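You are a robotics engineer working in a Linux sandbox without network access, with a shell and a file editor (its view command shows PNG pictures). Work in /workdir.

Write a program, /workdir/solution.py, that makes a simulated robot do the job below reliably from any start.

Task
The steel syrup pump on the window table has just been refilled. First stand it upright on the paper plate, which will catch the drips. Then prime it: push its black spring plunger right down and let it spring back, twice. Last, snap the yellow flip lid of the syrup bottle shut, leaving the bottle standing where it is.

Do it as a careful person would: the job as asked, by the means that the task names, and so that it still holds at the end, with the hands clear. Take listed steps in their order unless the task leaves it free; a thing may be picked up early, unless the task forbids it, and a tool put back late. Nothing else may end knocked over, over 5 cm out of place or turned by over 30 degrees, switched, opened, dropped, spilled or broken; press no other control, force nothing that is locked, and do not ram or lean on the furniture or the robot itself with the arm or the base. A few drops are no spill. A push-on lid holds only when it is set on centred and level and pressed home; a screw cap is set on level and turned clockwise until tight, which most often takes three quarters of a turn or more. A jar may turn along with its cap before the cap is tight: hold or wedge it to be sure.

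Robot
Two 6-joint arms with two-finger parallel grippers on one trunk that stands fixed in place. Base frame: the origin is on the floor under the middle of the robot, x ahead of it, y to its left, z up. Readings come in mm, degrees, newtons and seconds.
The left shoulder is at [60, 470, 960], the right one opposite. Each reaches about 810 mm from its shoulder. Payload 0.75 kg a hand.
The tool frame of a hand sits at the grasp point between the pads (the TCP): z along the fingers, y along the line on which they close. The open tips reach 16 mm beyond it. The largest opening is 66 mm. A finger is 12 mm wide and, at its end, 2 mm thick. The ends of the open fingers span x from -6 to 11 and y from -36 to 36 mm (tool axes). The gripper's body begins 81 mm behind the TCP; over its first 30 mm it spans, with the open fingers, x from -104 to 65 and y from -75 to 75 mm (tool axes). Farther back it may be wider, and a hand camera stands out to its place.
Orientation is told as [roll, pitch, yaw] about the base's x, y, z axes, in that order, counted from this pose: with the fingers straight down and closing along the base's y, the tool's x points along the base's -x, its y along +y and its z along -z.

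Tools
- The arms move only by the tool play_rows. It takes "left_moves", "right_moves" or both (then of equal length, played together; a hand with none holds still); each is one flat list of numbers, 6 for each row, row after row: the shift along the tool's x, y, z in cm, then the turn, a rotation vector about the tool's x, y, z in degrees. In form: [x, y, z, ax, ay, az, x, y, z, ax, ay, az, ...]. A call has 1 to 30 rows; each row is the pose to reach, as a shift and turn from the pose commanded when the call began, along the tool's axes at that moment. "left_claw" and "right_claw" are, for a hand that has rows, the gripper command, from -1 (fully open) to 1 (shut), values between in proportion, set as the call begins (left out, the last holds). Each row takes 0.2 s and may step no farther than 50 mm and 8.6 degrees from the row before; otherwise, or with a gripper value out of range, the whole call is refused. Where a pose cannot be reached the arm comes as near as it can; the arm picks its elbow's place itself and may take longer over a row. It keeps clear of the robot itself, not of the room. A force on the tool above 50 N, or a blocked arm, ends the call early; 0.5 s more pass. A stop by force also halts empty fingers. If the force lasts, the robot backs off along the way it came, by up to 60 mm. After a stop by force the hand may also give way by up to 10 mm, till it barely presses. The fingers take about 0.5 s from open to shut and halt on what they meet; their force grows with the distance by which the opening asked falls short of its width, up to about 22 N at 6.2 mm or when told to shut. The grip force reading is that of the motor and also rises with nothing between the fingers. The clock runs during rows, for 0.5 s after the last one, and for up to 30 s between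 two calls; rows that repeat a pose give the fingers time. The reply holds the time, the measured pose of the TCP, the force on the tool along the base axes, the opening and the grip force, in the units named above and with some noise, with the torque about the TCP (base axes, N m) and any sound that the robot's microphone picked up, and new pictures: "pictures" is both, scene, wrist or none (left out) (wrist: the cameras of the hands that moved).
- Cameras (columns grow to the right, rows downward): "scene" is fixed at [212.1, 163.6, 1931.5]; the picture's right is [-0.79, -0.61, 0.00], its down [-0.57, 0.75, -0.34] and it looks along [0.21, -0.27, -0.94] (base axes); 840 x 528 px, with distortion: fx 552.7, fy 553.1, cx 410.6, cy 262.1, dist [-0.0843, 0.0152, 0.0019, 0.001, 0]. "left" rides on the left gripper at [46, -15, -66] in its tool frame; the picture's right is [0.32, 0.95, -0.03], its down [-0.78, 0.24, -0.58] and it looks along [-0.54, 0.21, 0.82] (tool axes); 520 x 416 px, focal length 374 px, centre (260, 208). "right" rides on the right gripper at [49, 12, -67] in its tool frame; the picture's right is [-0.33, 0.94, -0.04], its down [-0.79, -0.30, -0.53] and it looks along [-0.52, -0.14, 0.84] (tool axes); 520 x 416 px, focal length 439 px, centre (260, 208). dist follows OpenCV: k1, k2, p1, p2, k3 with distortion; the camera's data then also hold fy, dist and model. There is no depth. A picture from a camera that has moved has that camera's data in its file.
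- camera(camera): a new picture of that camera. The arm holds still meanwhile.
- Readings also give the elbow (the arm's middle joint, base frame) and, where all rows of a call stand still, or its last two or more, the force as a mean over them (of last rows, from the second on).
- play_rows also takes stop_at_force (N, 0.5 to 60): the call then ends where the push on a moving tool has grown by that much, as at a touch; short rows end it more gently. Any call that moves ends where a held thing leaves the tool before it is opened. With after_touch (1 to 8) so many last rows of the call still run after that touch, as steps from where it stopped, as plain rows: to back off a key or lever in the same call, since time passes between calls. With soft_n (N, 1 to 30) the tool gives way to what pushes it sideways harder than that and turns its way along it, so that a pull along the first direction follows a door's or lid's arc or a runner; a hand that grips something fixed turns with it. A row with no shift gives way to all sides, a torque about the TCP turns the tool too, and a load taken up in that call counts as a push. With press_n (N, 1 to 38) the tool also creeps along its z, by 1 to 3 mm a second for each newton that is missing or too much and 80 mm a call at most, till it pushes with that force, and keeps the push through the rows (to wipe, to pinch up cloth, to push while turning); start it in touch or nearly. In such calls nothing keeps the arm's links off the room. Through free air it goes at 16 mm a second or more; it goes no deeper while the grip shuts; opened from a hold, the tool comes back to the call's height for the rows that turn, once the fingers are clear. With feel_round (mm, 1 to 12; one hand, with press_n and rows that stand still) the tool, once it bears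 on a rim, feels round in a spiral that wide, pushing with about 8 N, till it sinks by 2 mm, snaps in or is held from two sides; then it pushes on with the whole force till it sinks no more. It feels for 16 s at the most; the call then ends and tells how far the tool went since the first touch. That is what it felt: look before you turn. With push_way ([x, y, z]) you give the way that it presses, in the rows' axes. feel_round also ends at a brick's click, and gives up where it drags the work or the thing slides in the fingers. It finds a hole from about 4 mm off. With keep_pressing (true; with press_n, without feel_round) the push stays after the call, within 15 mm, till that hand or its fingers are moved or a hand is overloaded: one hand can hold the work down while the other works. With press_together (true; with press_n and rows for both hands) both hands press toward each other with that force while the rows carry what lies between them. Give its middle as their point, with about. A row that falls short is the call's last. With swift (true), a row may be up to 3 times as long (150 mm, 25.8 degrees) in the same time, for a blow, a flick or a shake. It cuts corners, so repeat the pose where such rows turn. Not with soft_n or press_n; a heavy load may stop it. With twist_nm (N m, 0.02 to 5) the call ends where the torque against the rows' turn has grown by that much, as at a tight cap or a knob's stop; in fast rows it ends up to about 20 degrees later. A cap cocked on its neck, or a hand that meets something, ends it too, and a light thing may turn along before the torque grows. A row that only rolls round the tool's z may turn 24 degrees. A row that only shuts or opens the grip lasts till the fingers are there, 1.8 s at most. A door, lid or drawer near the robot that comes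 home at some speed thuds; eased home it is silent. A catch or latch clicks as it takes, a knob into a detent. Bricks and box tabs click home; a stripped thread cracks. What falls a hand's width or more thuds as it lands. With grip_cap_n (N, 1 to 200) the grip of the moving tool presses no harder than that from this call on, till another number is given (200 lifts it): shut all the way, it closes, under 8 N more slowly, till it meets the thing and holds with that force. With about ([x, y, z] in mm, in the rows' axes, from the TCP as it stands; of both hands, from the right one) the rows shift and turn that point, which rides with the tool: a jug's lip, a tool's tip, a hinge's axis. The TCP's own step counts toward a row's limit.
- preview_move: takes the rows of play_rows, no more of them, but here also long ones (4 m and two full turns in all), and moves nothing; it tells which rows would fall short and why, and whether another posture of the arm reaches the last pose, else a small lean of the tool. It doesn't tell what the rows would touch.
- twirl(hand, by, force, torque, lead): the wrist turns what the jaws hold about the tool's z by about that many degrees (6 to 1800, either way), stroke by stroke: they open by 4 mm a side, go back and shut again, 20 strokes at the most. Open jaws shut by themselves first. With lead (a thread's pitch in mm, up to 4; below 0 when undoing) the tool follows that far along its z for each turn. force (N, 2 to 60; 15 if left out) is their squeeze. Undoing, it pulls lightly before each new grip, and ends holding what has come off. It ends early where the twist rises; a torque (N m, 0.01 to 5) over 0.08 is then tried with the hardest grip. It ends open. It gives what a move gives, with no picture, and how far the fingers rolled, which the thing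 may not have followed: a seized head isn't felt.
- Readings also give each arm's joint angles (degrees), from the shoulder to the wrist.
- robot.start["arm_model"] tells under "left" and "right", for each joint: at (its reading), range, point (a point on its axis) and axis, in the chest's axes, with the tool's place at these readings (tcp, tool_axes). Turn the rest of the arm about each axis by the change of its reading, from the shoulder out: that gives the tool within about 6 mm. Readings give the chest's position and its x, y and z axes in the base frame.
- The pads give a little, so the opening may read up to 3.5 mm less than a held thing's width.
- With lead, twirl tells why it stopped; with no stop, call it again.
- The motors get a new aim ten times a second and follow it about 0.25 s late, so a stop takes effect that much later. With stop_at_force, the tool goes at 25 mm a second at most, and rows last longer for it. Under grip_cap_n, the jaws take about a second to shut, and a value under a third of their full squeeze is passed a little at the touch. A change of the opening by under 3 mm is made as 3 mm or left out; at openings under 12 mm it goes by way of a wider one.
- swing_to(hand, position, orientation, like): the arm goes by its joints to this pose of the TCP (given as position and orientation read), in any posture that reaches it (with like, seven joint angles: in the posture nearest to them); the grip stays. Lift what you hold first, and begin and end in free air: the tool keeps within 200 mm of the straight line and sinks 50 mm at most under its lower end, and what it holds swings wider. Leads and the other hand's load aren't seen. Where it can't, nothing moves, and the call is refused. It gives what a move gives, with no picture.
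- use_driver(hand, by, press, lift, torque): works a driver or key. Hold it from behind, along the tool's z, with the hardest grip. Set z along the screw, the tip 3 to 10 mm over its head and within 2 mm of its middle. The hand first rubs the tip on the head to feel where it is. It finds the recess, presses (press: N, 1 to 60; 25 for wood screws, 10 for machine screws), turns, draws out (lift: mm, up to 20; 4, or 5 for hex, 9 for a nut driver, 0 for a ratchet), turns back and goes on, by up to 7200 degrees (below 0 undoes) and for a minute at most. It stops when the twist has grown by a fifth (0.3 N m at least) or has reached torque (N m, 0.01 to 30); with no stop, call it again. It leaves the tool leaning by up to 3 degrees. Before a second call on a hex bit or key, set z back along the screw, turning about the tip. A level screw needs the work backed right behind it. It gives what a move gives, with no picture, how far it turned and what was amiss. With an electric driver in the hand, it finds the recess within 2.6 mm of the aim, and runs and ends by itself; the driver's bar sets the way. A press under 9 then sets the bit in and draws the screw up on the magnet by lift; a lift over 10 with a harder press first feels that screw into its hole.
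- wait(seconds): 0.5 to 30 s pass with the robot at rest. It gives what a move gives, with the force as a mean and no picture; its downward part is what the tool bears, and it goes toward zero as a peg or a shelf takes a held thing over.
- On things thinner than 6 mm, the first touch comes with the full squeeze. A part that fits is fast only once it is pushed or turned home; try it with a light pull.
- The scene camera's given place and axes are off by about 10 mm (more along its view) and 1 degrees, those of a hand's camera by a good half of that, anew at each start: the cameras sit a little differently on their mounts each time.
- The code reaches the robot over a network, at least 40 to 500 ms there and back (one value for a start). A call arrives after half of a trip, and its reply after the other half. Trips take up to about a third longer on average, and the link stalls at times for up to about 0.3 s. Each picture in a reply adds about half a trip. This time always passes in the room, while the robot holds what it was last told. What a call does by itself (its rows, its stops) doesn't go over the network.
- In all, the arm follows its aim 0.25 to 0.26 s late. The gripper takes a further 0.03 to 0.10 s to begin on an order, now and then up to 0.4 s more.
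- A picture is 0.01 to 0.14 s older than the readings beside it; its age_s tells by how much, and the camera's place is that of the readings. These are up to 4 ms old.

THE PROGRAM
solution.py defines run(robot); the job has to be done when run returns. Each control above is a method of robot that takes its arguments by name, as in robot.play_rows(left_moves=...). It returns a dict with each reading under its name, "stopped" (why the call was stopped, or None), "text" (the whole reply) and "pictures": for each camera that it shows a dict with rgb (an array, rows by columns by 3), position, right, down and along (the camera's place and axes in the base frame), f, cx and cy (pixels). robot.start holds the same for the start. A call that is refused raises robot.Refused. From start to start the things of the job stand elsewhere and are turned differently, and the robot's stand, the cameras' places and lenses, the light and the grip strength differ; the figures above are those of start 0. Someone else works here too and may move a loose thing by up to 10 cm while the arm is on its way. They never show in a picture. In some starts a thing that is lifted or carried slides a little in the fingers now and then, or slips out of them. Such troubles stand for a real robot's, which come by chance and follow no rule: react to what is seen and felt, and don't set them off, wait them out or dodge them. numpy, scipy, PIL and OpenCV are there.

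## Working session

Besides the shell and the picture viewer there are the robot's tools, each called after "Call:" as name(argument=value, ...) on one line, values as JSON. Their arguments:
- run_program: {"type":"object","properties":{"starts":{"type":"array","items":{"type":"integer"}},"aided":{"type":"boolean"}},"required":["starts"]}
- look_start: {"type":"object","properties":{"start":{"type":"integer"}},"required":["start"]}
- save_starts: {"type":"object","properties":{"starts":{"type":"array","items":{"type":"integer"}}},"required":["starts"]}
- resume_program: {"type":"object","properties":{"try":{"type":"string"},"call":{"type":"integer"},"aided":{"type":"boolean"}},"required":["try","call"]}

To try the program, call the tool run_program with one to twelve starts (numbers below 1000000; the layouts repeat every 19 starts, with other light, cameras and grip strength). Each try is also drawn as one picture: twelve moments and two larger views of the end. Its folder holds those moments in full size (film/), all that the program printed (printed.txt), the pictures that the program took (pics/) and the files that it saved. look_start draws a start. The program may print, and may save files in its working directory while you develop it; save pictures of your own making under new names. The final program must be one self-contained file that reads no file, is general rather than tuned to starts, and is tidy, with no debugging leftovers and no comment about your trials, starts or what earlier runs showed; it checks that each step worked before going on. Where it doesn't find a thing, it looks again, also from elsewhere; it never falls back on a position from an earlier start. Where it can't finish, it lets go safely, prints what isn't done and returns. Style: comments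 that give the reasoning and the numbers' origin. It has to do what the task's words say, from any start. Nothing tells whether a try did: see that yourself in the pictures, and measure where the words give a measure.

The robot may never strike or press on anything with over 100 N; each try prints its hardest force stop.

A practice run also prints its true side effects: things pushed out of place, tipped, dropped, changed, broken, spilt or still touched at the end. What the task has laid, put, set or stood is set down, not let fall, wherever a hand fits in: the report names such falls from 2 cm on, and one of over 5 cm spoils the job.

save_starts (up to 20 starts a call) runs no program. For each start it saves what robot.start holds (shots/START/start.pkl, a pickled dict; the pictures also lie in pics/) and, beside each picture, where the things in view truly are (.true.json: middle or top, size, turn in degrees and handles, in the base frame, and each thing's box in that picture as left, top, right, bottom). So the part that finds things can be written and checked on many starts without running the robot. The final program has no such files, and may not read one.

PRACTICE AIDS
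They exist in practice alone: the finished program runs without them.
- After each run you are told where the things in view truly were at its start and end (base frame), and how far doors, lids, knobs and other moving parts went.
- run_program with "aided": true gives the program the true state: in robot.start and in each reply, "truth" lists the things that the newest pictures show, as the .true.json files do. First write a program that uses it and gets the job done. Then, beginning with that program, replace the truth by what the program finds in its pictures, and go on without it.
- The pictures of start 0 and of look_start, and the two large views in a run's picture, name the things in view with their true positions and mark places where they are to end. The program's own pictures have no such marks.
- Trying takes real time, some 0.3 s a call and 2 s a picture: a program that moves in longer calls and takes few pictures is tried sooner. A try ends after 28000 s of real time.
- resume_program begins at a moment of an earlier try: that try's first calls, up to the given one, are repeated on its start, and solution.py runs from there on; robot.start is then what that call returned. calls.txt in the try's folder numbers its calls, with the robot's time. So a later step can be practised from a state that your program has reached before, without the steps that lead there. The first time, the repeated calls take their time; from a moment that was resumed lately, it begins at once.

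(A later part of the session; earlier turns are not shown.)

```bash
cd /workdir && cat src/e_arm.py src/f_table.py
```

```text
# ---------------------------------------------------------------- the arms

# Link lengths and the crank of the upper arm, as worked out from arm_model.
UPPER_ARM, FOREARM, HAND, CRANK = 305.9, 300.0, 199.7, 11.23
# The joints' ranges less a margin.  The elbow stays a little bent, and the wrist bent
# to one side, so that no path meets a singular posture.
JOINT_LOW = np.array([-130.0, -90.0, 25.0, -160.0, 12.0, -165.0])
JOINT_HIGH = np.array([130.0, 67.0, 160.0, 160.0, 120.0, 165.0])
# Folded up beside the table, as the left arm stands when the robot starts.
PARKED = np.array([0.0, -19.0, 90.0, 0.0, 109.0, 0.0])
LEVERS = np.array([10, 10, 7, 4, 4, 4])       # about as many mm does the hand go per degree
OPEN, SHUT, WIDEST = -1.0, 1.0, 66.0

# Measured by moving each joint to and fro, with and without a load.
STIFFNESS = np.array([2.0, 2.3, 4.0, 0.7, 1.0, 0.5])      # N m per degree
FRICTION = np.array([0.0, 0.8, 0.4, 0.1, 0.1, 0.1])       # degrees of lag, on the low side
OWN_SAG = 2.0                                             # the empty arm sags as under this load

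# Balls (x, y, z, radius; tool axes) that cover the gripper behind its fingers:
# the rail, the camera, the bracket opposite, the motor and the wrist.
HAND_BALLS = np.array([(x, y, -97, 21) for x in (-15, 5) for y in (-56, -19, 19, 56)]
                      + [(50, 0, -82, 32), (-60, 0, -115, 26), (-95, 0, -122, 30),
                         (0, 0, -140, 42), (0, 0, -195, 42)], float)


def hand_axes(azimuth, dip):
    """Fingers pointing along azimuth and dip below level, with the camera on top.

    From there it looks down on the work, with the dark table behind it.
    """
    return about_z(azimuth) @ about_y(90 + dip) @ about_z(180)


def between(start, end, step=15.0):
    """Poses on the straight way from one pose to another, the first left out."""
    shift, spin = end[0] - start[0], turn_vector(start[1].T @ end[1])
    count = int(max(np.linalg.norm(shift) / step, np.linalg.norm(spin) / (step / 4))) + 1
    return [(start[0] + shift * k / count, start[1] @ turn(spin * k / count))
            for k in range(1, count + 1)]


def allowed(path):
    return bool(np.all((np.array(path) > JOINT_LOW) & (np.array(path) < JOINT_HIGH)))


def ramp(start, end, count):
    """Evenly spaced values from start to end, the first left out."""
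    return list(np.linspace(start, end, count + 1)[1:])


def sweep(start, end, step):
    """Postures from start to end, so many that no joint moves the hand by much over step mm."""
    return ramp(start, end, int(np.linalg.norm((end - start) * LEVERS) / step) + 1)


class Arm:
    """One arm: its kinematics, its last readings and the posture it was last told."""

    def __init__(self, robot, side):
        self.robot, self.side = robot, side
        self.shoulder = np.add(robot.start["chest position"], robot.start["arm_model"][side]["point"][1])
        self.skew = np.eye(3)           # the hand's true axes in the read ones, as far as known
        self.read(robot.start)
        self.aim = self.q
        self.way = np.zeros(6)          # the sense in which each joint was last driven
        self.mount = None
        self.heard = ""

    def read(self, reply):
        self.position = np.array(reply[self.side + "_position"], float)
        angles = Rotation.from_euler("xyz", reply[self.side + "_orientation"], degrees=True)
        self.axes = angles.as_matrix() @ np.diag([-1.0, 1.0, -1.0]) @ self.skew
        self.q = self.joints((self.position, self.axes))
        self.force = np.array(reply[self.side + "_ft_force"], float)
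        self.opening = reply[self.side + "_opening"]

    def bearing(self, point):
        return azimuth_of(point - self.shoulder)

    def links(self, q):
        """Elbow, wrist and the tool's pose at six joint angles."""
        waist = about_z(q[0])
        elbow = self.shoulder + UPPER_ARM * waist @ about_y(q[1] + CRANK)[:, 2]
        forearm = waist @ about_y(q[1] + q[2])
        wrist = elbow + FOREARM * forearm[:, 2]
        axes = forearm @ about_z(q[3]) @ about_y(q[4]) @ about_z(q[5])
        return elbow, wrist, (wrist + HAND * axes[:, 2], axes @ self.skew)

    def joints(self, pose):
        """Joint angles for a pose, elbow up; out of reach gives a straight elbow."""
        axes = pose[1] @ self.skew.T
        wrist = pose[0] - HAND * axes[:, 2] - self.shoulder
        cosine = (wrist @ wrist - UPPER_ARM ** 2 - FOREARM ** 2) / (2 * UPPER_ARM * FOREARM)
        bend = np.arccos(np.clip(cosine, -1, 1))
        lean = (np.arctan2(np.hypot(wrist[0], wrist[1]), wrist[2])
                - np.arctan2(FOREARM * np.sin(bend), UPPER_ARM + FOREARM * np.cos(bend)))
        waist, lean, bend = azimuth_of(wrist), np.degrees(lean), np.degrees(bend)
        m = (about_z(waist) @ about_y(lean + bend)).T @ axes
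        return np.r_[waist, lean - CRANK, bend + CRANK, np.degrees(
            [np.arctan2(m[1, 2], m[0, 2]), np.arccos(np.clip(m[2, 2], -1, 1)), np.arctan2(m[2, 1], -m[2, 0])])]

    def pose(self, q):
        return self.links(q)[2]

    def tipped(self, q, azimuth, height):
        """The posture with q's first three joints whose hand is tipped to bring the tool to height."""
        wrist, hand = self.links(q)[1], HAND * self.skew[2]
        dip = np.arcsin(np.clip((wrist[2] - height) / HAND, -1, 1)) + np.arctan2(hand[0], hand[2])
        axes = hand_axes(azimuth, np.degrees(dip))
        return self.joints((wrist + axes @ hand, axes))

    def give(self, q):
        """Degrees by which each joint yields to a newton hanging on the tool."""
        drops = [self.pose(q)[0][2] - self.pose(q + step)[0][2] for step in 0.01 * np.eye(6)]
        return np.array(drops) / 1000 / np.radians(0.01) / STIFFNESS

    def load(self):
        """What hangs on the tool, to about 3 N, by the sag of the joints with little friction."""
        give = self.give(self.q)[2:5]
        return (self.q - self.aim)[2:5] @ give / (give @ give)

    def balls(self, path, opening):
        """Centres and radii of balls that cover fingers, hand and forearm along a path."""
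        fingers = np.concatenate([finger_corners(opening, side, (0, 12, 24, 36, 50, 70, 95)) for side in (-1, 1)])
        hand = np.r_[fingers, HAND_BALLS[:, :3]]
        centres = [np.r_[position + hand @ axes.T, np.linspace(elbow, wrist, 6)]
                   for elbow, wrist, (position, axes) in map(self.links, path)]
        return np.array(centres), np.r_[np.zeros(len(fingers)), HAND_BALLS[:, 3], np.full(6, 40.0)]

    def play(self, aims, **options):
        """Aim at postures, a row each.  A stop by the robot means that something is amiss."""
        poses = [self.pose(q) for q in [self.aim] + aims]
        poses = [pose for pair in itertools.pairwise(poses) for pose in between(*pair, 33)]
        for first in range(0, len(poses), 30):
            position, axes = self.pose(self.aim)
            part = poses[first:first + 30]
            rows = [(self.skew @ ((p - position) @ axes) / 10, self.skew @ turn_vector(axes.T @ a))
                    for p, a in part]
            reply = self.robot.play_rows(**{self.side + "_moves": np.ravel(rows).tolist()}, **options)
            self.read(reply)
            self.heard += str(reply.get("heard", ""))
            self.aim = self.q if reply["stopped"] else self.joints(part[-1])
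            if reply["stopped"]:
                raise Stopped(reply["stopped"])

    def follow(self, path, load=None, push=0.0):
        """Lead the joints along a path, each aimed ahead by what friction and load take.

        With load given, the sag is reckoned from it.  Otherwise it is taken as it reads
        now, so that repeating a move removes its error; push adds that much downward force.
        """
        sag = self.q + FRICTION * self.way - self.aim - push * self.give(self.q)
        aims = []
        for last, q in itertools.pairwise([self.q] + path):
            self.way = np.where(np.abs(q - last) > 0.03, np.sign(q - last), self.way)
            if load is not None:
                sag = (OWN_SAG + load) * self.give(q)
            aims.append(q + FRICTION * self.way - sag)
        # Taking up the slack is spread over some rows; the last row lets the arm come to rest.
        self.play(sweep(self.aim, aims[0], 10) + aims[1:] + aims[-1:])

    def move(self, position, axes, step=12.0, load=None):
        """In a straight line, by about step millimetres a row."""
        path = [self.joints(pose) for pose in between((self.position, self.axes), (position, axes), step)]
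        self.follow(path, load)

    def settle(self, position, axes, within=2.0, step=12.0):
        """Move, and make up for what friction has kept back."""
        for _ in range(4):
            self.move(position, axes, step)
            if np.linalg.norm(position - self.position) < within:
                return
        if np.linalg.norm(position - self.position) > within + 6:
            raise Trouble(f"something holds the {self.side} hand back")

    def grip(self, claw, force=200):
        with contextlib.suppress(Stopped):              # the opening tells how it went
            self.play([self.aim] * 4, **{self.side + "_claw": claw}, grip_cap_n=force)

    def snapshot(self):
        """The hand camera's picture, with the camera's stated place in tool axes."""
        picture = self.robot.camera(camera=self.side)["pictures"][self.side]
        view = View(picture)
        return View(picture, (view.position - self.position) @ self.axes, self.axes.T @ view.axes)

    def look(self):
        """A view from the hand's camera, placed where it truly sits, less the fingers."""
        picture = self.robot.camera(camera=self.side)["pictures"][self.side]
        view = View(picture, self.position + self.axes @ self.mount[0], self.axes @ self.mount[1])
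        for side in (-1, 1):
            finger = finger_corners(self.opening - 2, side, (-1, 60))
            view.free[view.covered_by(self.position + finger @ self.axes.T)] = 0
        keep("hand", view, self)
        return view

    def calibrate(self):
        """Find the camera's mount.  Part closed, both fingers are sure to be in view."""
        for opening in (48.0, 58.0, 40.0):
            self.grip(1 - 2 * opening / WIDEST)
            view = self.snapshot()
            position, axes, quality = fit_mount(view, self.opening)
            dbg("mount", self.side, position, quality)
            self.mount = (position, axes) if quality > 0.7 else (view.position, view.axes)
            if quality > 0.7:
                break
        self.grip(OPEN)

    def straighten(self, spin, point):
        """Take the hand to be turned by spin from how it seemed; corrects a point seen from it."""
        skew = turn_vector(self.skew @ turn(spin @ self.axes))
        self.skew = turn(skew / max(1, np.linalg.norm(skew) / 10))      # it is mostly under 6 degrees
        local = (point - self.position) @ self.axes
        self.axes = self.pose(self.q)[1]
        dbg("skew", self.side, spin, skew)
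        return self.position + self.axes @ local

    def reconcile(self, before, there, here):
        """A thing seemed there with the tool at before, and here now: the hand must be askew."""
        step = self.position - before
        # A short step tells little, as the two measurements differ by a millimetre or two anyway.
        return self.straighten(np.degrees(np.cross(step, here - there)) / (step @ step + 30 ** 2), here)

    def viewpoint(self, target, axes, distance):
        """Where the tool shows target from that distance, between the open fingers."""
        camera = self.mount[0]
        sight = unit(np.array([2.0, 0.0, TIP_Z]) - camera)
        return target - axes @ (camera + distance * sight)


# ---------------------------------------------------------------- what stands where

# Room to keep from a thing: one that the hand's own camera has just measured, and any other.
TIGHT, WIDE = 2.0, 20.0
# Someone may shift a thing by 10 cm; half as much again allows for our own errors.
STRAY = 150.0


def post_gap(points, top, radius):
    """Distance from an upright cylinder that stands on the table."""
    out, above = level_distance(points, top) - radius, points[..., 2] - top[2]
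    return np.where((out > 0) & (above > 0), np.hypot(out, above), np.maximum(out, above))


def rod_gap(points, start, end, radius):
    span = end - start
    along = np.clip((points - start) @ span / (span @ span), 0, 1)
    return np.linalg.norm(points - start - along[..., None] * span, axis=-1) - radius


def outlet(pump):
    return pump.top + SPOUT_LENGTH * heading(pump.spout) - SPOUT_DEPTH * UP


def pump_gap(balls, pump):
    centres, radii = balls
    gaps = [post_gap(centres, pump.top, NECK_FOOT[0]),
            post_gap(centres, pump.top - 62 * UP, PUMP_RADIUS),
            rod_gap(centres, pump.top - SPOUT_DEPTH * UP, outlet(pump), 5),
            rod_gap(centres, outlet(pump), outlet(pump) - 15 * UP, 8)]
    return (np.min(gaps, axis=0) - radii).min()


def round_hinge(bottle, angle, radius):
    """A point in the lid's plane of swing; angle 0 lies over the cap, 90 above the hinge."""
    return bottle.cap + bottle.size * about_z(bottle.hinge) @ (HINGE + about_y(angle) @ [-radius, 0, 0])


def lid_gap(balls, bottle):
    centres, radii = balls
    local = HINGE + ((centres - bottle.cap) @ about_z(bottle.hinge) / bottle.size - HINGE) @ about_y(bottle.angle)
    local[..., 2] = np.abs(local[..., 2] - LID_THICKNESS / 2)
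    return (bottle.size * post_gap(local, LID_THICKNESS / 2 * UP, CAP_RADIUS) - radii).min()


def bottle_gap(balls, bottle):
    centres, radii = balls
    return min((post_gap(centres, bottle.cap, BOTTLE_RADIUS * bottle.size) - radii).min(), lid_gap(balls, bottle))


class Table:
    """The things as they were last seen, and the arms' ways between them."""

    def __init__(self, robot, arms):
        self.robot, self.arms = robot, arms
        self.plate = self.pump = self.bottle = None
        self.strokes, self.lid_shut = 0, False
        self.offset = np.zeros(3)       # the scene camera's error, once a hand has measured it

    @property
    def height(self):
        return self.plate[2] - PLATE_HEIGHT

    @property
    def layout(self):
        return self.plate, self.pump, self.bottle

    def still_as(self, layout):
        """Whether nothing has been moved since, beyond what two pictures differ by anyway.

        If so, the earlier places are kept, as no arm was in the way when they were seen.
        """
        plate, pump, bottle = layout
        same = (level_distance(self.plate, plate) < 8 and level_distance(self.bottle.cap, bottle.cap) < 15
                and level_distance(self.pump.top, pump.top) < 10 and abs(wrapped(self.pump.spout - pump.spout)) < 15)
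        if same:
            self.plate, self.pump, self.bottle = layout
        return same

    def scene(self):
        picture = self.robot.camera(camera="scene")["pictures"]["scene"]
        view = View(picture, np.add(picture["position"], self.offset))
        keep("scene", view)
        return view

    def update(self, view, names=("plate", "pump", "bottle")):
        """Look for things in a view; returns the names of those that it does not show."""
        missing = []
        for name in names:
            if name == "plate":
                found = (find_plate(view, view.middle(USUAL_TABLE + PLATE_HEIGHT), 700, 15)
                         if self.plate is None else find_plate(view, self.plate, STRAY, 0.5))
            elif self.plate is None:                  # the plate tells the table's height
                found = None
            elif name == "pump":
                near, reach = (self.plate, 420) if self.pump is None else (self.pump.top, 2 * STRAY)
                found = find_pump(view, at_height(near, self.height + PUMP_HEIGHT), reach, 3)
            else:
                near, reach = (self.plate, 420) if self.bottle is None else (self.bottle.cap, STRAY)
                found = find_bottle(view, at_height(near, self.height), reach, 3, self.bottle and self.bottle.hinge)
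            if found is None:
                missing.append(name)
            else:
                setattr(self, name, found)
        return missing

    def park(self, but=None):
        for arm in self.arms:
            if arm is but:
                continue
            try:
                self.travel(arm, PARKED)
            except Stopped:                           # a finger has snagged: draw it out first
                arm.move(arm.position - 40 * arm.axes[:, 2], arm.axes, 6, load=0)
                self.travel(arm, PARKED)
            if arm.opening < WIDEST - 3:
                arm.grip(OPEN)

    def survey(self):
        """Find things with the arms out of the way, and failing that from the hands."""
        self.park()
        missing = self.update(self.scene())
        for arm in self.arms:
            for waist in (-35, -70, 35, 70):
                if missing:
                    self.travel(arm, np.r_[waist, PARKED[1:]])
                    missing = self.update(arm.look(), self.update(self.scene(), missing))
            self.travel(arm, PARKED)
        if missing:
            raise Trouble("cannot see the " + " or the ".join(missing))

    def align(self, shift):
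        """Move the scene camera, and all that it has seen, by its measured error."""
        self.offset = self.offset + shift
        self.plate = self.plate + shift
        self.pump = self.pump._replace(top=self.pump.top + shift)
        self.bottle = self.bottle._replace(cap=self.bottle.cap + shift)

    def room(self, balls, pump_margin=WIDE, bottle_margin=WIDE, pump=None):
        """The least room to spare between the balls and the things, beyond the margins."""
        centres, radii = balls
        gaps = [(centres[..., 2] - radii).min() - WIDE
                - (USUAL_TABLE + PLATE_HEIGHT if self.plate is None else self.plate[2])]
        if self.pump is None or self.bottle is None:        # they might stand anywhere
            return gaps[0] - PUMP_HEIGHT
        return min(*gaps, pump_gap(balls, pump or self.pump) - pump_margin,
                   bottle_gap(balls, self.bottle) - bottle_margin)

    def travel(self, arm, goal):
        """Go to a posture by the joints, with the shoulder raised as far as the things ask."""
        if np.abs(goal - arm.q).max() < 3:
            return
        ways = []
        for lift in (0, 8, 16, 25, 35):
            up = lift * np.eye(6)[1]
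            corners = [arm.q, arm.q - up, goal - up, goal]
            path = [q for pair in itertools.pairwise(corners) for q in sweep(*pair, 25)]
            balls, radii = arm.balls(path, WIDEST)
            rooms = np.array([self.room((centres, radii)) for centres in balls])
            # Both ends may be tight, so it is the whole way's lack of room that counts.
            ways.append((np.sum(np.maximum(50 - rooms, 0) ** 2) + 20 * lift, lift, path))
        dbg("travel", arm.side, goal, [(round(w[0]), w[1]) for w in ways])
        arm.follow(min(ways)[2], load=0)
```

```bash
cd /workdir && cat src/g_job.py
```

```text
# ---------------------------------------------------------------- the pump onto the plate

# Only the neck fits between the fingers.  It tapers upward, so they end up under the
# knob, where the pump hangs plumb and cannot slide through.
GRIP_DEPTH, HANG_DEPTH = 38.0, 31.0       # of the tool below the knob's top: at first, and then
PUMP_WEIGHT = 10.0                        # from the joints' sag with the full pump
CARRY_HEIGHT = PLATE_HEIGHT + 18.0        # of the pump's foot: over the rim even if it hangs askew
# The spout reaches almost to the rim, so the pump stands this far back from the middle.
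SET_BACK = 23.0
# The pump is as much as the arm bears: wrist and elbow lift it, but the shoulder can only
# hold or lower it.  So the fingers start dipped, and lift by coming up to about level.
# Tipped higher they would meet the pump's shoulder, and steeper they would shed the knob.
GRIP_DIPS, CARRY_DIPS = (12, 18), (-2, 5, 12)
FAR, NEAR = 250.0, 135.0                  # the camera's distances for finding and for measuring

Carry = namedtuple("Carry", "merit path pump")


def grip_point(pump, axes):
    """The pads' middle, 3 mm above the tool's axis, goes just past the neck's axis."""
    return pump.top - GRIP_DEPTH * UP + axes @ [-3, 0, 3]


def backed_out(position, axes, distance=70):
    """From a grip on the neck, straight back till the fingertips are clear of knob and spout."""
    return position - distance * heading(azimuth_of(axes[:, 2]))


def trail(axes):
    """How far the hanging pump's foot trails toward the hand: by 3 degrees and most of the dip."""
    return 11 + 2.5 * min(dip_of(axes[:, 2]), 8)


def plan_carry(table, arm, start, spout, target):
    """The best level way from the posture start to over target, or None."""
    position, axes = arm.pose(start)
    first = azimuth_of(axes[:, 2])
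    side = np.sign(wrapped(first - arm.bearing(position)))
    ways = []
    # Where the plate is nearer than the pump, the hand swings aside instead of drawing in.
    for swing, dip in itertools.product(range(12, 100, 5), CARRY_DIPS):
        last = first + wrapped(arm.bearing(target) + side * swing - first)
        place = target - SET_BACK * heading(spout + last - first)
        pump = Pump(at_height(place, table.height + PUMP_HEIGHT), spout + last - first, 0)
        axes = hand_axes(last, dip)
        down = grip_point(pump, axes)
        end = arm.joints((at_height(down + trail(axes) * heading(last), position[2]), axes))
        leaving = [arm.joints((point, axes)) for point in (down, backed_out(down, axes))]
        if end[1] < start[1] - 0.3 or not allowed([end] + leaving):
            continue
        count = int(level_distance(position, place) / 35 + abs(last - first) / 20) + 1
        turns = ramp(0, last - first, count)
        path = [arm.tipped(q, first + turned, position[2]) for q, turned in zip(ramp(start, end, count), turns)]
        if not allowed(path) or min(dip_of(arm.pose(q)[1][:, 2]) for q in path) < CARRY_DIPS[0] - 4:
            continue
        carried = np.array([arm.pose(q)[0] + [-60 * UP, -120 * UP, 90 * heading(spout + turned) + 10 * UP]
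                            for q, turned in zip(path, turns)]), [PUMP_RADIUS, PUMP_RADIUS, 20]
        room = min(bottle_gap(balls, table.bottle) for balls in
                   (carried, arm.balls(path, 30), arm.balls(leaving, WIDEST))) - WIDE
        if room > -WIDE / 2:
            ways.append(Carry(min(room, 25) - abs(last - first) / 10 - swing / 10 - dip / 2
                              - max(45 - end[2], 0) - max(25 - end[4], 0) / 2, path, pump))
    return max(ways, key=lambda way: way.merit, default=None)


def plan_grip(table, pump, target):
    """The arm and the hand's axes with which the pump is best taken to target, or None."""
    ways = []
    for arm, swing, dip in itertools.product(table.arms, (-60, -45, -33, -23, -15, 15, 23, 33, 45, 60), GRIP_DIPS):
        azimuth = arm.bearing(pump.top) + swing
        axes = hand_axes(azimuth, dip)
        point = grip_point(pump, axes)
        path = [arm.joints((p, axes)) for p in (arm.viewpoint(point, axes, FAR), backed_out(point, axes), point)]
        # The spout must not come down on a finger when the pump settles in the grip.
        spout_room = abs(wrapped(pump.spout - azimuth + 180)) - 55
        room = min(table.room(arm.balls(path, WIDEST), TIGHT, WIDE / 2, pump), spout_room / 4)
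        if allowed(path) and room > 0:
            lifted = arm.tipped(path[-1], azimuth, pump.top[2] - HANG_DEPTH + CARRY_HEIGHT)
            carry = plan_carry(table, arm, lifted, pump.spout, target)
            if carry:
                merit = carry.merit + 3 * min(room, 6) - abs(abs(swing) - 23) / 10 - dip / 4 - max(45 - path[-1][2], 0)
                ways.append((merit, arm, axes, swing, dip, room, carry))
    best = max(ways, key=lambda way: way[0], default=None)
    dbg("grip plan", len(ways), best and (best[1].side, best[0], best[3:6], best[6].merit, best[6].path[-1]))
    return best and best[1:3]


def measure_pump(view, last, reach):
    pump = find_pump(view, last.top, reach, reach / 5, last.spout)
    if pump is None:
        raise Trouble("the pump is not where it was seen")
    return pump


def approach_pump(table, arm, axes, depth):
    """Bring the hand close to a spot depth below the knob's top, measuring on the way."""
    planned = table.layout
    outlook = arm.joints((arm.viewpoint(table.pump.top - depth * UP, axes, FAR), axes))
    table.travel(arm, outlook)
    # The hand's camera alone could not tell the scene camera's error from someone's doing.
    view = arm.look()
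    if "pump" in table.update(table.scene()) or not table.still_as(planned):
        table.survey()                                  # the arm may only have been in the way
        if not table.still_as(planned):
            raise Trouble("things have been moved")
        table.travel(arm, outlook)
        view = arm.look()
    far, before = measure_pump(view, table.pump, 70), arm.position
    # The pump stands upright; if it seems to lean, that is the hand's error.
    far = far._replace(top=arm.straighten(-far.lean, far.top))
    arm.move(arm.viewpoint(far.top - depth * UP, axes, NEAR), axes)
    near = measure_pump(arm.look(), far, 25)
    table.align(arm.reconcile(before, far.top, near.top) - table.pump.top)


def holds_pump(arm):
    """The stem is the thinnest part, at 9 mm, and the pads give by up to 3.5 mm."""
    return 5 < arm.opening < 2 * NECK_FOOT[0]


def under_knob(arm):
    """Whether the fingers are on the neck's top, and not on the knob or lower down."""
    return holds_pump(arm) and arm.opening < 2 * NECK_TOP[0] + 2


def standing_height(table, arm):
    """The tool's height at which the held pump touches the table."""
    # Held by its knob, it hangs 7 mm lower and so askew that its foot dips by as much again.
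    return table.pump.top[2] - HANG_DEPTH + (0 if under_knob(arm) else 14)


def tip_to(arm, q, height, load=None):
    """Take up q's first three joints and bearing; the wrist sets the tool's height."""
    goal = arm.tipped(np.r_[q[0], max(q[1], arm.q[1]), q[2:]], azimuth_of(arm.pose(q)[1][:, 2]), height)
    arm.follow(ramp(arm.q, goal, int(np.linalg.norm(arm.pose(goal)[0] - arm.position) / 7) + 2), load)


def take_neck(arm):
    """Slide the lightly shut fingers up the neck till they are under the knob, then squeeze.

    Lifted from lower down, the pump would drop along the taper and wedge askew.
    """
    last = WIDEST
    for _ in range(4):
        arm.grip(SHUT, 3)
        show(arm, "light")
        # Any farther, and the knob would wedge the light grip open again.
        if not 2 * NECK_TOP[0] + 1 < arm.opening <= last:
            break
        last = arm.opening
        with contextlib.suppress(Stopped):          # the robot takes the sliding for a loss
            tip_to(arm, arm.q, arm.position[2] + 5)
    arm.grip(SHUT)
    show(arm, "shut")
    if not under_knob(arm):
        raise Trouble("the fingers have missed the pump's neck")


def bear(table, arm, q, load=None):
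    """Go to a posture with the pump; the wrist makes up for any sag or slide."""
    for _ in range(4):
        try:
            tip_to(arm, q, standing_height(table, arm) + CARRY_HEIGHT, load)
            load = None
        except Stopped:                     # the fingers may yet catch it, but the arm sags anew
            arm.grip(SHUT)
            load = PUMP_WEIGHT
        show(arm, "bear")
        if not holds_pump(arm):
            raise Trouble("the pump has slipped from the fingers")
        if load is None and arm.position[2] > standing_height(table, arm) + CARRY_HEIGHT - 5:
            return
    raise Trouble("the pump is too heavy to keep above the plate's rim")


def set_down(table, arm):
    """Lower the pump till it stands, let go and draw the hand back."""
    # A pump that has slipped out may still hang on a finger by its spout.
    if holds_pump(arm) or arm.load() > PUMP_WEIGHT / 2:
        drop = max(arm.position[2] - standing_height(table, arm) - PLATE_FLOOR, 0)
        # The tool is level with the shoulder, so that joint alone takes it straight down.
        goal = arm.q + np.degrees(drop / level_distance(arm.position, arm.shoulder)) * np.eye(6)[1]
        with contextlib.suppress(Stopped):          # a stopped arm sinks under the load by itself
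            arm.follow(ramp(arm.q, goal, 10))
            show(arm, "lowered")
            for load in (PUMP_WEIGHT / 2, 0):
                arm.follow([goal + 0.3 * np.eye(6)[1]], load)
            show(arm, "unloaded")
            if drop and under_knob(arm):    # it stands on an edge of its foot, and would rock
                arm.move(backed_out(arm.position - 3 * UP, arm.axes, trail(arm.axes)), arm.axes, 4, load=0)
                show(arm, "righted")
    arm.grip(OPEN)
    show(arm, "opened")
    arm.move(backed_out(arm.position, arm.axes), arm.axes, 6, load=1)
    show(arm, "backed")


def carry_over(table, arm):
    """Take the lifted pump over the plate, looking before and after whether that is still there."""
    waist, arrived = arm.q[0], False
    for _ in range(4):
        planned = table.layout
        table.update(table.scene(), ["plate", "bottle"])
        if table.still_as(planned) and arrived:
            return
        carry = plan_carry(table, arm, arm.q, table.pump.spout, table.plate)
        if carry is None:
            break
        for q in carry.path:
            bear(table, arm, q)
        table.pump, arrived = carry.pump, True
        dbg("carried", carry.pump.top - table.plate, grip_point(carry.pump, arm.axes) - arm.position, azimuth_of(arm.axes[:, 2]), arm.q)
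        dbg("hanging", arm.look() and 0)
    # It must not come down on the rim.  The waist can always swing it back the way it came.
    for back in ramp(arm.q[0], waist, 10):
        if level_distance(arm.position, table.plate) < PLATE_RADIUS + PUMP_RADIUS + 15:
            bear(table, arm, np.r_[back, arm.q[1:]])
    raise Trouble("the plate is out of this grip's reach")


def place_pump(table):
    plan = plan_grip(table, table.pump, table.plate)
    if plan is None:
        raise Trouble("no arm can take the pump to the plate")
    arm, axes = plan
    approach_pump(table, arm, axes, GRIP_DEPTH)
    point = grip_point(table.pump, axes)
    arm.settle(backed_out(point, axes, 37), axes, 3)
    show(arm, "entry")
    try:
        arm.settle(point, axes, step=6)
        show(arm, "at")
        take_neck(arm)
        bear(table, arm, arm.q, PUMP_WEIGHT)
        if not under_knob(arm):
            raise Trouble("the pump has slid in the fingers")
        carry_over(table, arm)
    finally:
        set_down(table, arm)


def stands_on_plate(table, slack=0):
    """On the plate's flat middle, with the outlet inside the rim."""
    dbg("on plate", level_distance(table.pump.top, table.plate), level_distance(outlet(table.pump), table.plate))
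    return (level_distance(table.pump.top, table.plate) < 35 + slack
            and level_distance(outlet(table.pump), table.plate) < PLATE_RADIUS - 30 + slack)
```

```bash
cd /workdir && cat src/h_press.py src/i_run.py dev/dbg.py dev/mk.sh
```

```text
# ---------------------------------------------------------------- priming

# With shut fingers dipped by over 20 degrees, this is their lowest point (tool axes).
FINGERTIP = np.array([-4.0, 0.0, TIP_Z - 1])


def press(arm, deepest, enough):
    """Push straight down, a little harder each time, till enough(heights, forces) says so.

    The soft joints would let the tip wander and tip the thing over, so it is steered back
    over its spot when it strays.  Returns the fingertip's least height, and lets go.
    """
    start, axes = arm.position, arm.axes
    heights, forces = [], []
    with contextlib.suppress(Stopped):              # the robot's own limit is 50 N
        for _ in range(22):
            heights.append((arm.position + arm.axes @ FINGERTIP)[2])
            forces.append(arm.force[2])
            show(arm, "press", heights[-1] - deepest, (arm.position - start)[:2])
            if enough(heights, forces) or heights[-1] < deepest:
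                break
            spot = start if level_distance(arm.position, start) > 1.2 else arm.position
            arm.follow([arm.joints((at_height(spot, arm.position[2] - 2), axes))], push=2)
    for _ in range(2):
        with contextlib.suppress(Stopped):          # the limit may also be met in turning back
            arm.move(start, axes, 6, load=0)
    show(arm, "released")
    return min(heights)


def plan_plunger(table):
    """The arm and the hand's axes for the plunger: the nearer the shoulder, the stiffer."""
    top, ways = table.pump.top, []
    for arm, swing, dip in itertools.product(table.arms, (-60, -45, -30, -18, 18, 30, 45, 60), (24, 30, 38, 48)):
        axes = hand_axes(arm.bearing(top) + swing, dip)
        touch = top - axes @ FINGERTIP
        path = [arm.joints((p, axes)) for p in (arm.viewpoint(top, axes, FAR), touch + 25 * UP, touch + 8 * UP)]
        room = table.room(arm.balls(path, 0), -WIDE, WIDE)
        if allowed(path) and room > 0:
            merit = (min(room, 20) + dip / 2 - abs(swing) / 6 - max(55 - min(q[2] for q in path), 0)
                     - level_distance(top, arm.shoulder) / 4)
            ways.append((merit, arm, axes, swing, dip, room, path[-1]))
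    if not ways:
        raise Trouble("no arm reaches the plunger")
    best = max(ways, key=lambda way: way[0])
    dbg("plunger plan", best[1].side, best[3:], level_distance(top, best[1].shoulder))
    return best[1:3]


def stroke_plunger(table, arm, axes):
    """Press the plunger and let go; tells whether it went right down."""
    top = table.pump.top
    bottom = top[2] - STROKE

    def bottomed(heights, forces):
        """The spring yields a millimetre to about 2.5 N as read; at the bottom, 8 N do nothing."""
        arrived = next(k for k, height in enumerate(heights) if height < heights[-1] + 0.7)
        idle_steps = len(heights) - 1 - arrived
        return heights[-1] < bottom + 4 and idle_steps >= (1 if forces[-1] > 40 else 2) and forces[-1] > forces[arrived] + 4

    arm.grip(SHUT)
    arm.settle(top + 25 * UP - axes @ FINGERTIP, axes, 6)
    arm.settle(top + 10 * UP - axes @ FINGERTIP, axes, 3)
    lowest = press(arm, bottom - 10, bottomed)
    dbg("stroke", lowest - bottom)
    return bottom - 10 < lowest < bottom + 5


def prime_pump(table):
    arm, axes = plan_plunger(table)
    approach_pump(table, arm, axes, 15)
    while table.strokes < 2:
        if not stroke_plunger(table, arm, axes):
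            raise Trouble("the plunger has not gone right down")
        table.strokes += 1
        arm.move(arm.viewpoint(table.pump.top - 15 * UP, axes, NEAR), axes)
        arm.grip(OPEN)
        view, before = arm.look(), table.pump
        table.pump = measure_pump(view, before, 15)
        dbg("sprung", knob_height(view, table.pump) - before.top[2])
        if knob_height(view, table.pump) < before.top[2] - STROKE / 2:
            raise Trouble("the plunger has not sprung back")


# ---------------------------------------------------------------- the lid

# The middle of the shut fingers' end (tool axes) is led round the hinge at this radius.
PADDLE, SWEEP_RADIUS = np.array([3.0, 0.0, 14.0]), 33.0


def sweep_points(bottle, axes):
    """The tool's way: in from the side under the open lid, then round the hinge till over the cap."""
    under = round_hinge(bottle, bottle.angle + 65, 50)
    beside = under - 30 * heading(azimuth_of(axes[:, 2]))
    angles = np.linspace(bottle.angle + 50, 50, int(bottle.angle / 28) + 2)
    arc = [round_hinge(bottle, angle, SWEEP_RADIUS) for angle in angles]
    return [point - axes @ PADDLE for point in [at_height(beside, bottle.cap[2] + 50), beside, under] + arc]


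def plan_lid(table):
    """The arm and the hand's axes for the lid: the fingers lie about along its hinge."""
    bottle, ways = table.bottle, []
    for arm, side, skew, dip in itertools.product(table.arms, (-1, 1), range(60, 121, 10), (22, 30, 40, 50)):
        axes = hand_axes(bottle.hinge + side * skew, dip)
        points = [arm.viewpoint(bottle.cap, axes, FAR)] + sweep_points(bottle, axes)
        path = np.array([arm.joints((point, axes)) for point in points])
        if not allowed(path) or np.ptp(path[:, 3]) > 90:
            continue
        room = table.room(arm.balls(path, 0), WIDE, -np.inf)
        if room > 0:
            entry = lid_gap(arm.balls(path[2:4], 0), bottle)
            merit = (min(room, 20) + 3 * min(entry, 10) - abs(skew - 95) / 10 - abs(dip - 30) / 10
                     - max(55 - path[:, 2].min(), 0) - max(25 - path[:, 4].min(), 0)
                     - level_distance(bottle.cap, arm.shoulder) / 20)
            ways.append((merit, arm, axes, side * skew, dip, room, entry, path[-1]))
    if not ways:
        raise Trouble("no arm reaches the lid")
    best = max(ways, key=lambda way: way[0])
    dbg("lid plan", best[1].side, best[3:])
    return best[1:3]


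def approach_bottle(table):
    """Bring a hand over the bottle.  From afar the hinge's side is unsure, so the plan may change."""
    for _ in range(3):
        planned = table.bottle
        arm, axes = plan_lid(table)
        table.park(but=arm)
        table.travel(arm, arm.joints((arm.viewpoint(planned.cap, axes, FAR), axes)))
        view = arm.look()
        seen = (track_bottle(view, planned, 70, 10)
                or find_bottle(view, at_height(planned.cap, table.height), STRAY, 8, planned.hinge))
        if seen is None:
            break
        table.bottle = seen
        if level_distance(seen.cap, planned.cap) < 25 and abs(wrapped(seen.hinge - planned.hinge)) < 14:
            return arm, axes
    raise Trouble("the bottle is not where it was seen")


def measure_bottle(table, arm, axes):
    last = table.bottle
    arm.move(arm.viewpoint(last.cap + 10 * (UP + heading(last.hinge)), axes, NEAR + 20), axes)
    if arm.opening < WIDEST - 3:
        arm.grip(OPEN)
    bottle = track_bottle(arm.look(), last, 30, 3)
    if bottle is None:
        raise Trouble("the bottle is not where it was seen")
    table.bottle = bottle
    show(arm, "Lseen", bottle.cap)


def fold_lid(table, arm, axes):
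    """Swing the open lid over till it about rests on the cap.

    Pressed from higher up, it would cling to the fingertip and tip the bottle backward.
    """
    arm.grip(SHUT)
    for point in sweep_points(table.bottle, axes):
        arm.settle(point, axes, 3, 6)
        show(arm, "Lsweep", arm.position - point)
    arm.move(round_hinge(table.bottle, 28, SWEEP_RADIUS) - axes @ PADDLE, axes, 4)
    show(arm, "Lfolded")
    arm.move(arm.position + 35 * UP, axes, load=0)


def press_lid(table, arm, axes, lever):
    """Press the lid, by lever off its middle toward the catch, till that clicks."""
    spot = round_hinge(table.bottle, 0, CAP_RADIUS + lever) + LID_THICKNESS * UP
    arm.grip(SHUT)
    arm.settle(spot + 35 * UP - axes @ FINGERTIP, axes, 6)
    arm.settle(spot + 15 * UP - axes @ FINGERTIP, axes)
    press(arm, spot[2] - 20, lambda *_: "click" in arm.heard)


def shut_lid(table):
    arm, axes = approach_bottle(table)
    far, before = table.bottle, arm.position
    measure_bottle(table, arm, axes)
    table.bottle = table.bottle._replace(cap=arm.reconcile(before, far.cap, table.bottle.cap))
    arm.heard = ""
    # Near the middle the bottle stands firmest; a stiff catch wants more leverage.
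    for lever in (8, 10, 13, 15):
        if table.bottle.angle > 40:
            fold_lid(table, arm, axes)
        else:
            press_lid(table, arm, axes, lever)
        table.lid_shut = "click" in arm.heard
        measure_bottle(table, arm, axes)
        table.lid_shut &= table.bottle.angle < 20
        if table.lid_shut:
            return
    raise Trouble("the lid has not clicked shut")


# ---------------------------------------------------------------- the job

STEPS = {place_pump: "stand the pump on the plate", prime_pump: "prime the pump twice",
         shut_lid: "snap the bottle's lid shut"}
TRIES = 4


def steps_left(table):
    done = [table.pump is not None and stands_on_plate(table, 8 if table.strokes else 0),
            table.strokes >= 2, table.lid_shut]
    return [step for step, is_done in zip(STEPS, done) if not is_done]


def run(robot):
    """Look at the table, do the first step that is still to do, and look again."""
    table = Table(robot, [Arm(robot, "left"), Arm(robot, "right")])
    tries = dict.fromkeys(STEPS, 0)
    try:
        for arm in table.arms:
            arm.calibrate()
        table.survey()
        while (steps := steps_left(table)) and tries[steps[0]] < TRIES:
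            tries[steps[0]] += 1
            try:
                steps[0](table)
            except (Trouble, robot.Refused) as trouble:
                print(f"Trying to {STEPS[steps[0]]}: {trouble}.")
                dbg("TROUBLE", str(trouble))
            table.survey()
    except (Trouble, robot.Refused) as trouble:
        print(f"Giving up: {trouble}.")
    for step in steps_left(table):
        print(f"Not done: {STEPS[step]}.")


import pickle as _pickle
np.set_printoptions(precision=1,suppress=True,linewidth=250,legacy='1.25')
_LOG=[]; _OUT=[]; _T={}
def _r(x):
    if isinstance(x,(float,np.floating)): return round(float(x),2)
    if isinstance(x,(tuple,list)): return [_r(y) for y in x]
    if isinstance(x,np.ndarray): return np.round(x,1 if np.abs(x).max()>2 else 2).tolist()
    return x
def dbg(*a): _OUT.append(' '.join(str(_r(x)).replace(',','') for x in (_T.get('t',0),)+a))
def truth(n): return _T.get(n)
_N=('maple syrup pump','maple syrup pump head','paper plate','cane syrup bottle','cane syrup bottle flip lid')
def note(tag,**k): _LOG.append(('note',dict(k,tag=tag),{}))
def keep(tag,v,arm=None,**k):
    note(tag,picture=v.picture,position=v.position,axes=v.axes,tool=None if arm is None else (arm.position,arm.axes),opening=None if arm is None else arm.opening,side=None if arm is None else arm.side,
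         truth={n:truth(n) for n in _N},t=_T.get('t',0),**k)
def show(a,tag,*more):
    p,h,pl,b,l=[truth(n) for n in _N]; s=()
    if tag[0]=='L' or (tag in('press','released') and b and level_distance(a.position,np.array(b['centre']))<80):
        if b and l: s=(l['now'],b['centre'][:2],b['foot_top_z'][1],b['tilt'],b['yaw'])
    elif p and h: s=(h['now'],np.array(h['handles'][0])-a.position,p['foot_top_z'][0]-pl['foot_top_z'][0],p['tilt'])
    dbg(tag,*more,'p',a.position,'e',(a.q-a.aim)[1:5],'F',a.force.round().astype(int),a.opening,'|',*s)
class _Log:
    def __init__(s,robot):
        s.r=robot; s.start=robot.start; s.Refused=robot.Refused; _LOG.clear(); _OUT.clear(); _T.clear(); s.add('start',{},robot.start)
    def add(s,n,k,o):
        _LOG.append((n,k,o)); _T['t']=o.get('time_s',_T.get('t'))
        for t in o.get('truth') or []:
            old=_T.get(t['name'])
            if old and t['name'] in(_N[2],_N[3]) and np.linalg.norm(np.subtract(old['centre'],t['centre']))>8: dbg('   MOVED',t['name'],old['centre'],t['centre'],old['yaw'],t['yaw'])
            _T[t['name']]=t
        extra={a:b for a,b in o.items() if a in('stopped','heard') and b}
        if extra: dbg('   !!',str(extra)[:130])
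    def __getattr__(s,n):
        f=getattr(s.r,n)
        def g(**k):
            o=f(**k); s.add(n,k,o); return o
        return g
_run=run
def run(robot):
    try: _run(_Log(robot))
    finally: _pickle.dump(_LOG,open('log.pkl','wb')); open('dbg.txt','w').write('\n'.join(_OUT)+'\n')
cd /workdir; cat src/*.py dev/dbg.py > solution.py
```

```bash
cd /workdir && ls runs | tail -20 && ls runs/026_start13 && head -60 runs/026_start13/dbg.txt | cut -c1-220
```

```text
024_start23
024_start24
024_start25
024_start7
025_start18
025_start26
025_start27
025_start28
025_start29
025_start30
025_start31
025_start32
026_start10
026_start13
026_start29
026_start30
026_start33
026_start34
026_start35
026_start4
calls.txt
dbg.txt
film
film.png
log.pkl
pics
printed.txt
solution.py
1.4 mount left [49.4 -14.1 -60.8] 0.9
4.5 mount right [41.2 6.9 -57.5] 0.89
6.3 travel right [0.0 -19.0 90.0 0.0 109.0 0.0] [[0 0] [160 8] [320 16] [500 25] [700 35]]
12.2 plate [683.9 -165.7 772.9] 1.0 1.0
12.2 pump [616.6 -377.7 986.3 -0.2 -0.9] 0.92 0.68
12.2 bottle [496.5 -71.5 753.1 1.1 -5.7 115.2 0.2 -0.2] 0.97 2.18
12.2 on plate 222.46 221.4
12.2 grip plan 20 ['right' 39.24 [23 12 7.74] 24.24 [22.5 39.8 83.7 154.5 38.5 21.0]]
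12.2 travel right [-19.9 -2.7 126.0 101.3 52.1 57.0] [[0 0] [160 8] [320 16] [500 25] [700 35]]
21.9 plate [683.9 -165.7 772.9] 1.0 1.0
21.9 pump [616.6 -377.6 986.3 -0.3 -0.8] 0.93 0.82
21.9 bottle [496.5 -71.5 753.1 1.1 -5.7 115.1 0.2 -0.2] 0.98 2.32
21.9 pump [600.5 -349.7 990.4 -0.4 1.4] 0.77 0.58
21.9 skew right [0.4 -1.4 -0.0] [-0.06 1.39 -0.42]
27.3 pump [604.3 -352.7 996.6 0.2 -0.7] 0.77 0.5
27.3 skew right [0.08 -1.23 -1.42] [-1.6 2.5 -0.7]
30.0 entry p [577.6 -372.6 956.2] e [-0.23 0.53 0.46 -0.07] F [-14 0 3] 65.9 | -0.0 [27.4 2.6 37.8] 0.0 0
32.1 at p [605.4 -352.3 956.3] e [-0.31 0.81 0.4 0.62] F [-15 -4 3] 65.9 | -0.0 [-0.4 -17.7 37.7] 0.0 0
36.0 light p [607.4 -353.8 956.6] e [-0.28 0.44 0.33 -0.02] F [-10 -3 4] 30.3 | -0.0 [-2.4 -16.2 38.4] 1.0 0
37.6    !! {'stopped': 'stopped in row 3 (right hand): the held thing left the tool; the commanded pose is now the measured one'}
39.0 light p [608.0 -352.9 959.8] e [0.0 0.0 0.0 0.0] F [2 -1 1] 28.9 | -0.0 [-3.0 -17.1 35.2] 1.0 0
40.4 shut p [608.0 -352.9 959.8] e [-0.01 0.01 0.04 -0.02] F [3 0 0] 28.1 | -0.0 [-3.0 -17.1 35.2] 1.0 0
43.2 bear p [613.5 -350.3 1005.0] e [2.3 1.3 -1.4 -2.0] F [-7 0 -15] 31.8 | -0.0 [-6.5 -18.7 18.0] 20.0 12
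44.6 bear p [611.7 -350.9 1018.4] e [2.3 0.7 -1.1 -1.8] F [5 0 -13] 31.8 | -0.0 [-6.7 -19.1 16.6] 31.0 16
47.4 lowered p [613.2 -350.5 996.6] e [1.48 0.69 -1.21 -1.61] F [-4 0 -9] 31.8 | -0.0 [-6.2 -19.5 16.4] 10.0 14
49.8 unloaded p [613.6 -351.5 982.9] e [-0.2 0.81 -0.02 -0.24] F [-16 -1 2] 31.8 | -0.0 [-5.6 -19.5 17.1] -3.0 12
51.4 opened p [614.6 -350.7 984.3] e [-0.18 0.55 0.1 -0.3] F [-11 0 1] 65.9 | -0.0 [38.4 -13.3 9.7] 0.0 0
55.0 backed p [556.0 -387.4 990.1] e [1.17 -0.37 0.11 -0.06] F [14 0 -8] 65.9 | -0.0 [97.0 23.4 3.9] 0.0 0
55.0 TROUBLE the pump has slid in the fingers
55.0 travel right [0.0 -19.0 90.0 0.0 109.0 0.0] [[5627 0] [2002 8] [1840 16] [2033 25] [2174 35]]
65.7 plate [672.2 -141.9 784.2] 1.0 1.0
65.7 pump [653.3 -347.2 997.7 -0.3 -0.6] 0.93 0.82
65.7 bottle [484.7 -47.6 764.5 1.1 -5.6 115.2 0.2 -0.2] 0.97 2.36
65.7 on plate 206.26 261.69
65.7 grip plan 18 ['right' 39.25 [23 12 7.74] 24.25 [25.0 39.0 80.7 148.4 33.4 27.7]]
65.7 travel right [-14.5 2.5 115.1 94.8 48.8 66.7] [[0 0] [160 8] [320 16] [500 25] [700 35]]
74.7 plate [672.2 -141.9 784.2] 1.0 1.0
74.7 pump [653.1 -347.3 997.7 -0.3 -0.6] 0.93 0.84
74.7 bottle [484.7 -47.5 764.4 1.1 -6.6 115.1 0.2 -0.2] 0.97 2.32
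74.7 pump [654.2 -346.7 994.7 -0.1 -1.0] 0.79 0.52
74.7 skew right [0.15 0.99 -0.0] [-1.43 1.76 0.0]
80.2 pump [652.4 -347.8 995.5 0.4 -0.7] 0.78 0.49
80.2 skew right [0.11 -0.47 -0.22] [-1.7 2.2 -0.1]
82.6 entry p [624.4 -367.8 953.8] e [-0.74 0.71 0.24 0.26] F [-15 -1 3] 65.9 | -0.0 [28.6 3.8 40.2] 0.0 0
85.0 at p [655.1 -347.3 955.1] e [-0.62 0.49 0.3 0.52] F [-18 -1 3] 65.9 | -0.0 [-2.1 -16.7 38.9] 0.0 0
88.9 light p [655.1 -347.2 954.8] e [-0.61 0.46 0.19 0.44] F [-13 -1 2] 31.1 | -0.0 [-2.1 -16.8 40.2] 1.0 0
92.0 light p [655.9 -346.2 957.3] e [-0.46 0.47 -0.19 0.01] F [-11 -1 2] 29.2 | -0.0 [-2.9 -17.8 37.7] 1.0 0
93.4 shut p [656.0 -346.1 957.3] e [-0.45 0.45 -0.19 -0.01] F [-10 -2 3] 28.9 | -0.0 [-3.0 -17.9 37.7] 1.0 0
96.4 bear p [659.8 -342.9 1003.6] e [2.4 1.6 -1.6 -1.6] F [-11 1 -15] 27.0 | -0.0 [-0.8 -18.1 31.4] 41.0 1
96.4 plate [671.4 -142.6 782.5] 1.0 1.0
96.4 bottle [483.9 -48.4 762.7 1.1 -5.7 115.1 0.2 -0.2] 0.97 2.38
99.5 bear p [664.8 -316.5 1012.7] e [1.47 1.75 -1.44 -1.21] F [-26 -3 -13] 26.6 | -0.0 [0.2 -17.5 31.3] 48.0 1
101.5 bear p [669.2 -283.1 1000.3] e [1.77 1.79 -0.95 -1.09] F [-24 -6 -12] 26.6 | -0.0 [0.8 -16.9 30.7] 34.0 3
103.5 bear p [671.0 -254.4 1004.1] e [1.67 1.73 -1.33 -1.08] F [-25 -6 -12] 26.6 | -0.0 [1.0 -16.6 30.9] 38.0 3
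105.5 bear p [670.4 -222.7 1001.4] e [1.59 1.96 -0.88 -1.51] F [-26 -9 -12] 26.6 | -0.0 [1.6 -16.3 30.6] 34.0 3
107.5 bear p [668.5 -191.1 1001.0] e [1.79 1.85 -1.21 -1.52] F [-25 -8 -12] 26.6 | -0.0 [2.5 -15.9 30.0] 33.0 3
109.5 bear p [663.8 -160.5 1003.8] e [1.76 1.93 -1.29 -1.16] F [-26 -12 -12] 26.6 | -0.0 [2.2 -15.5 30.2] 36.0 3
111.5 bear p [657.4 -127.2 1001.3] e [1.9 1.87 -0.73 -1.44] F [-24 -13 -13] 26.6 | -0.0 [2.6 -15.8 29.7] 33.0 4
111.5 carried [-21.2 8.9 214.0] [-4.9 -4.5 -45.7] 39.9 [25.1 39.2 81.0 149.1 33.6 26.7]
111.5 hanging 0
```

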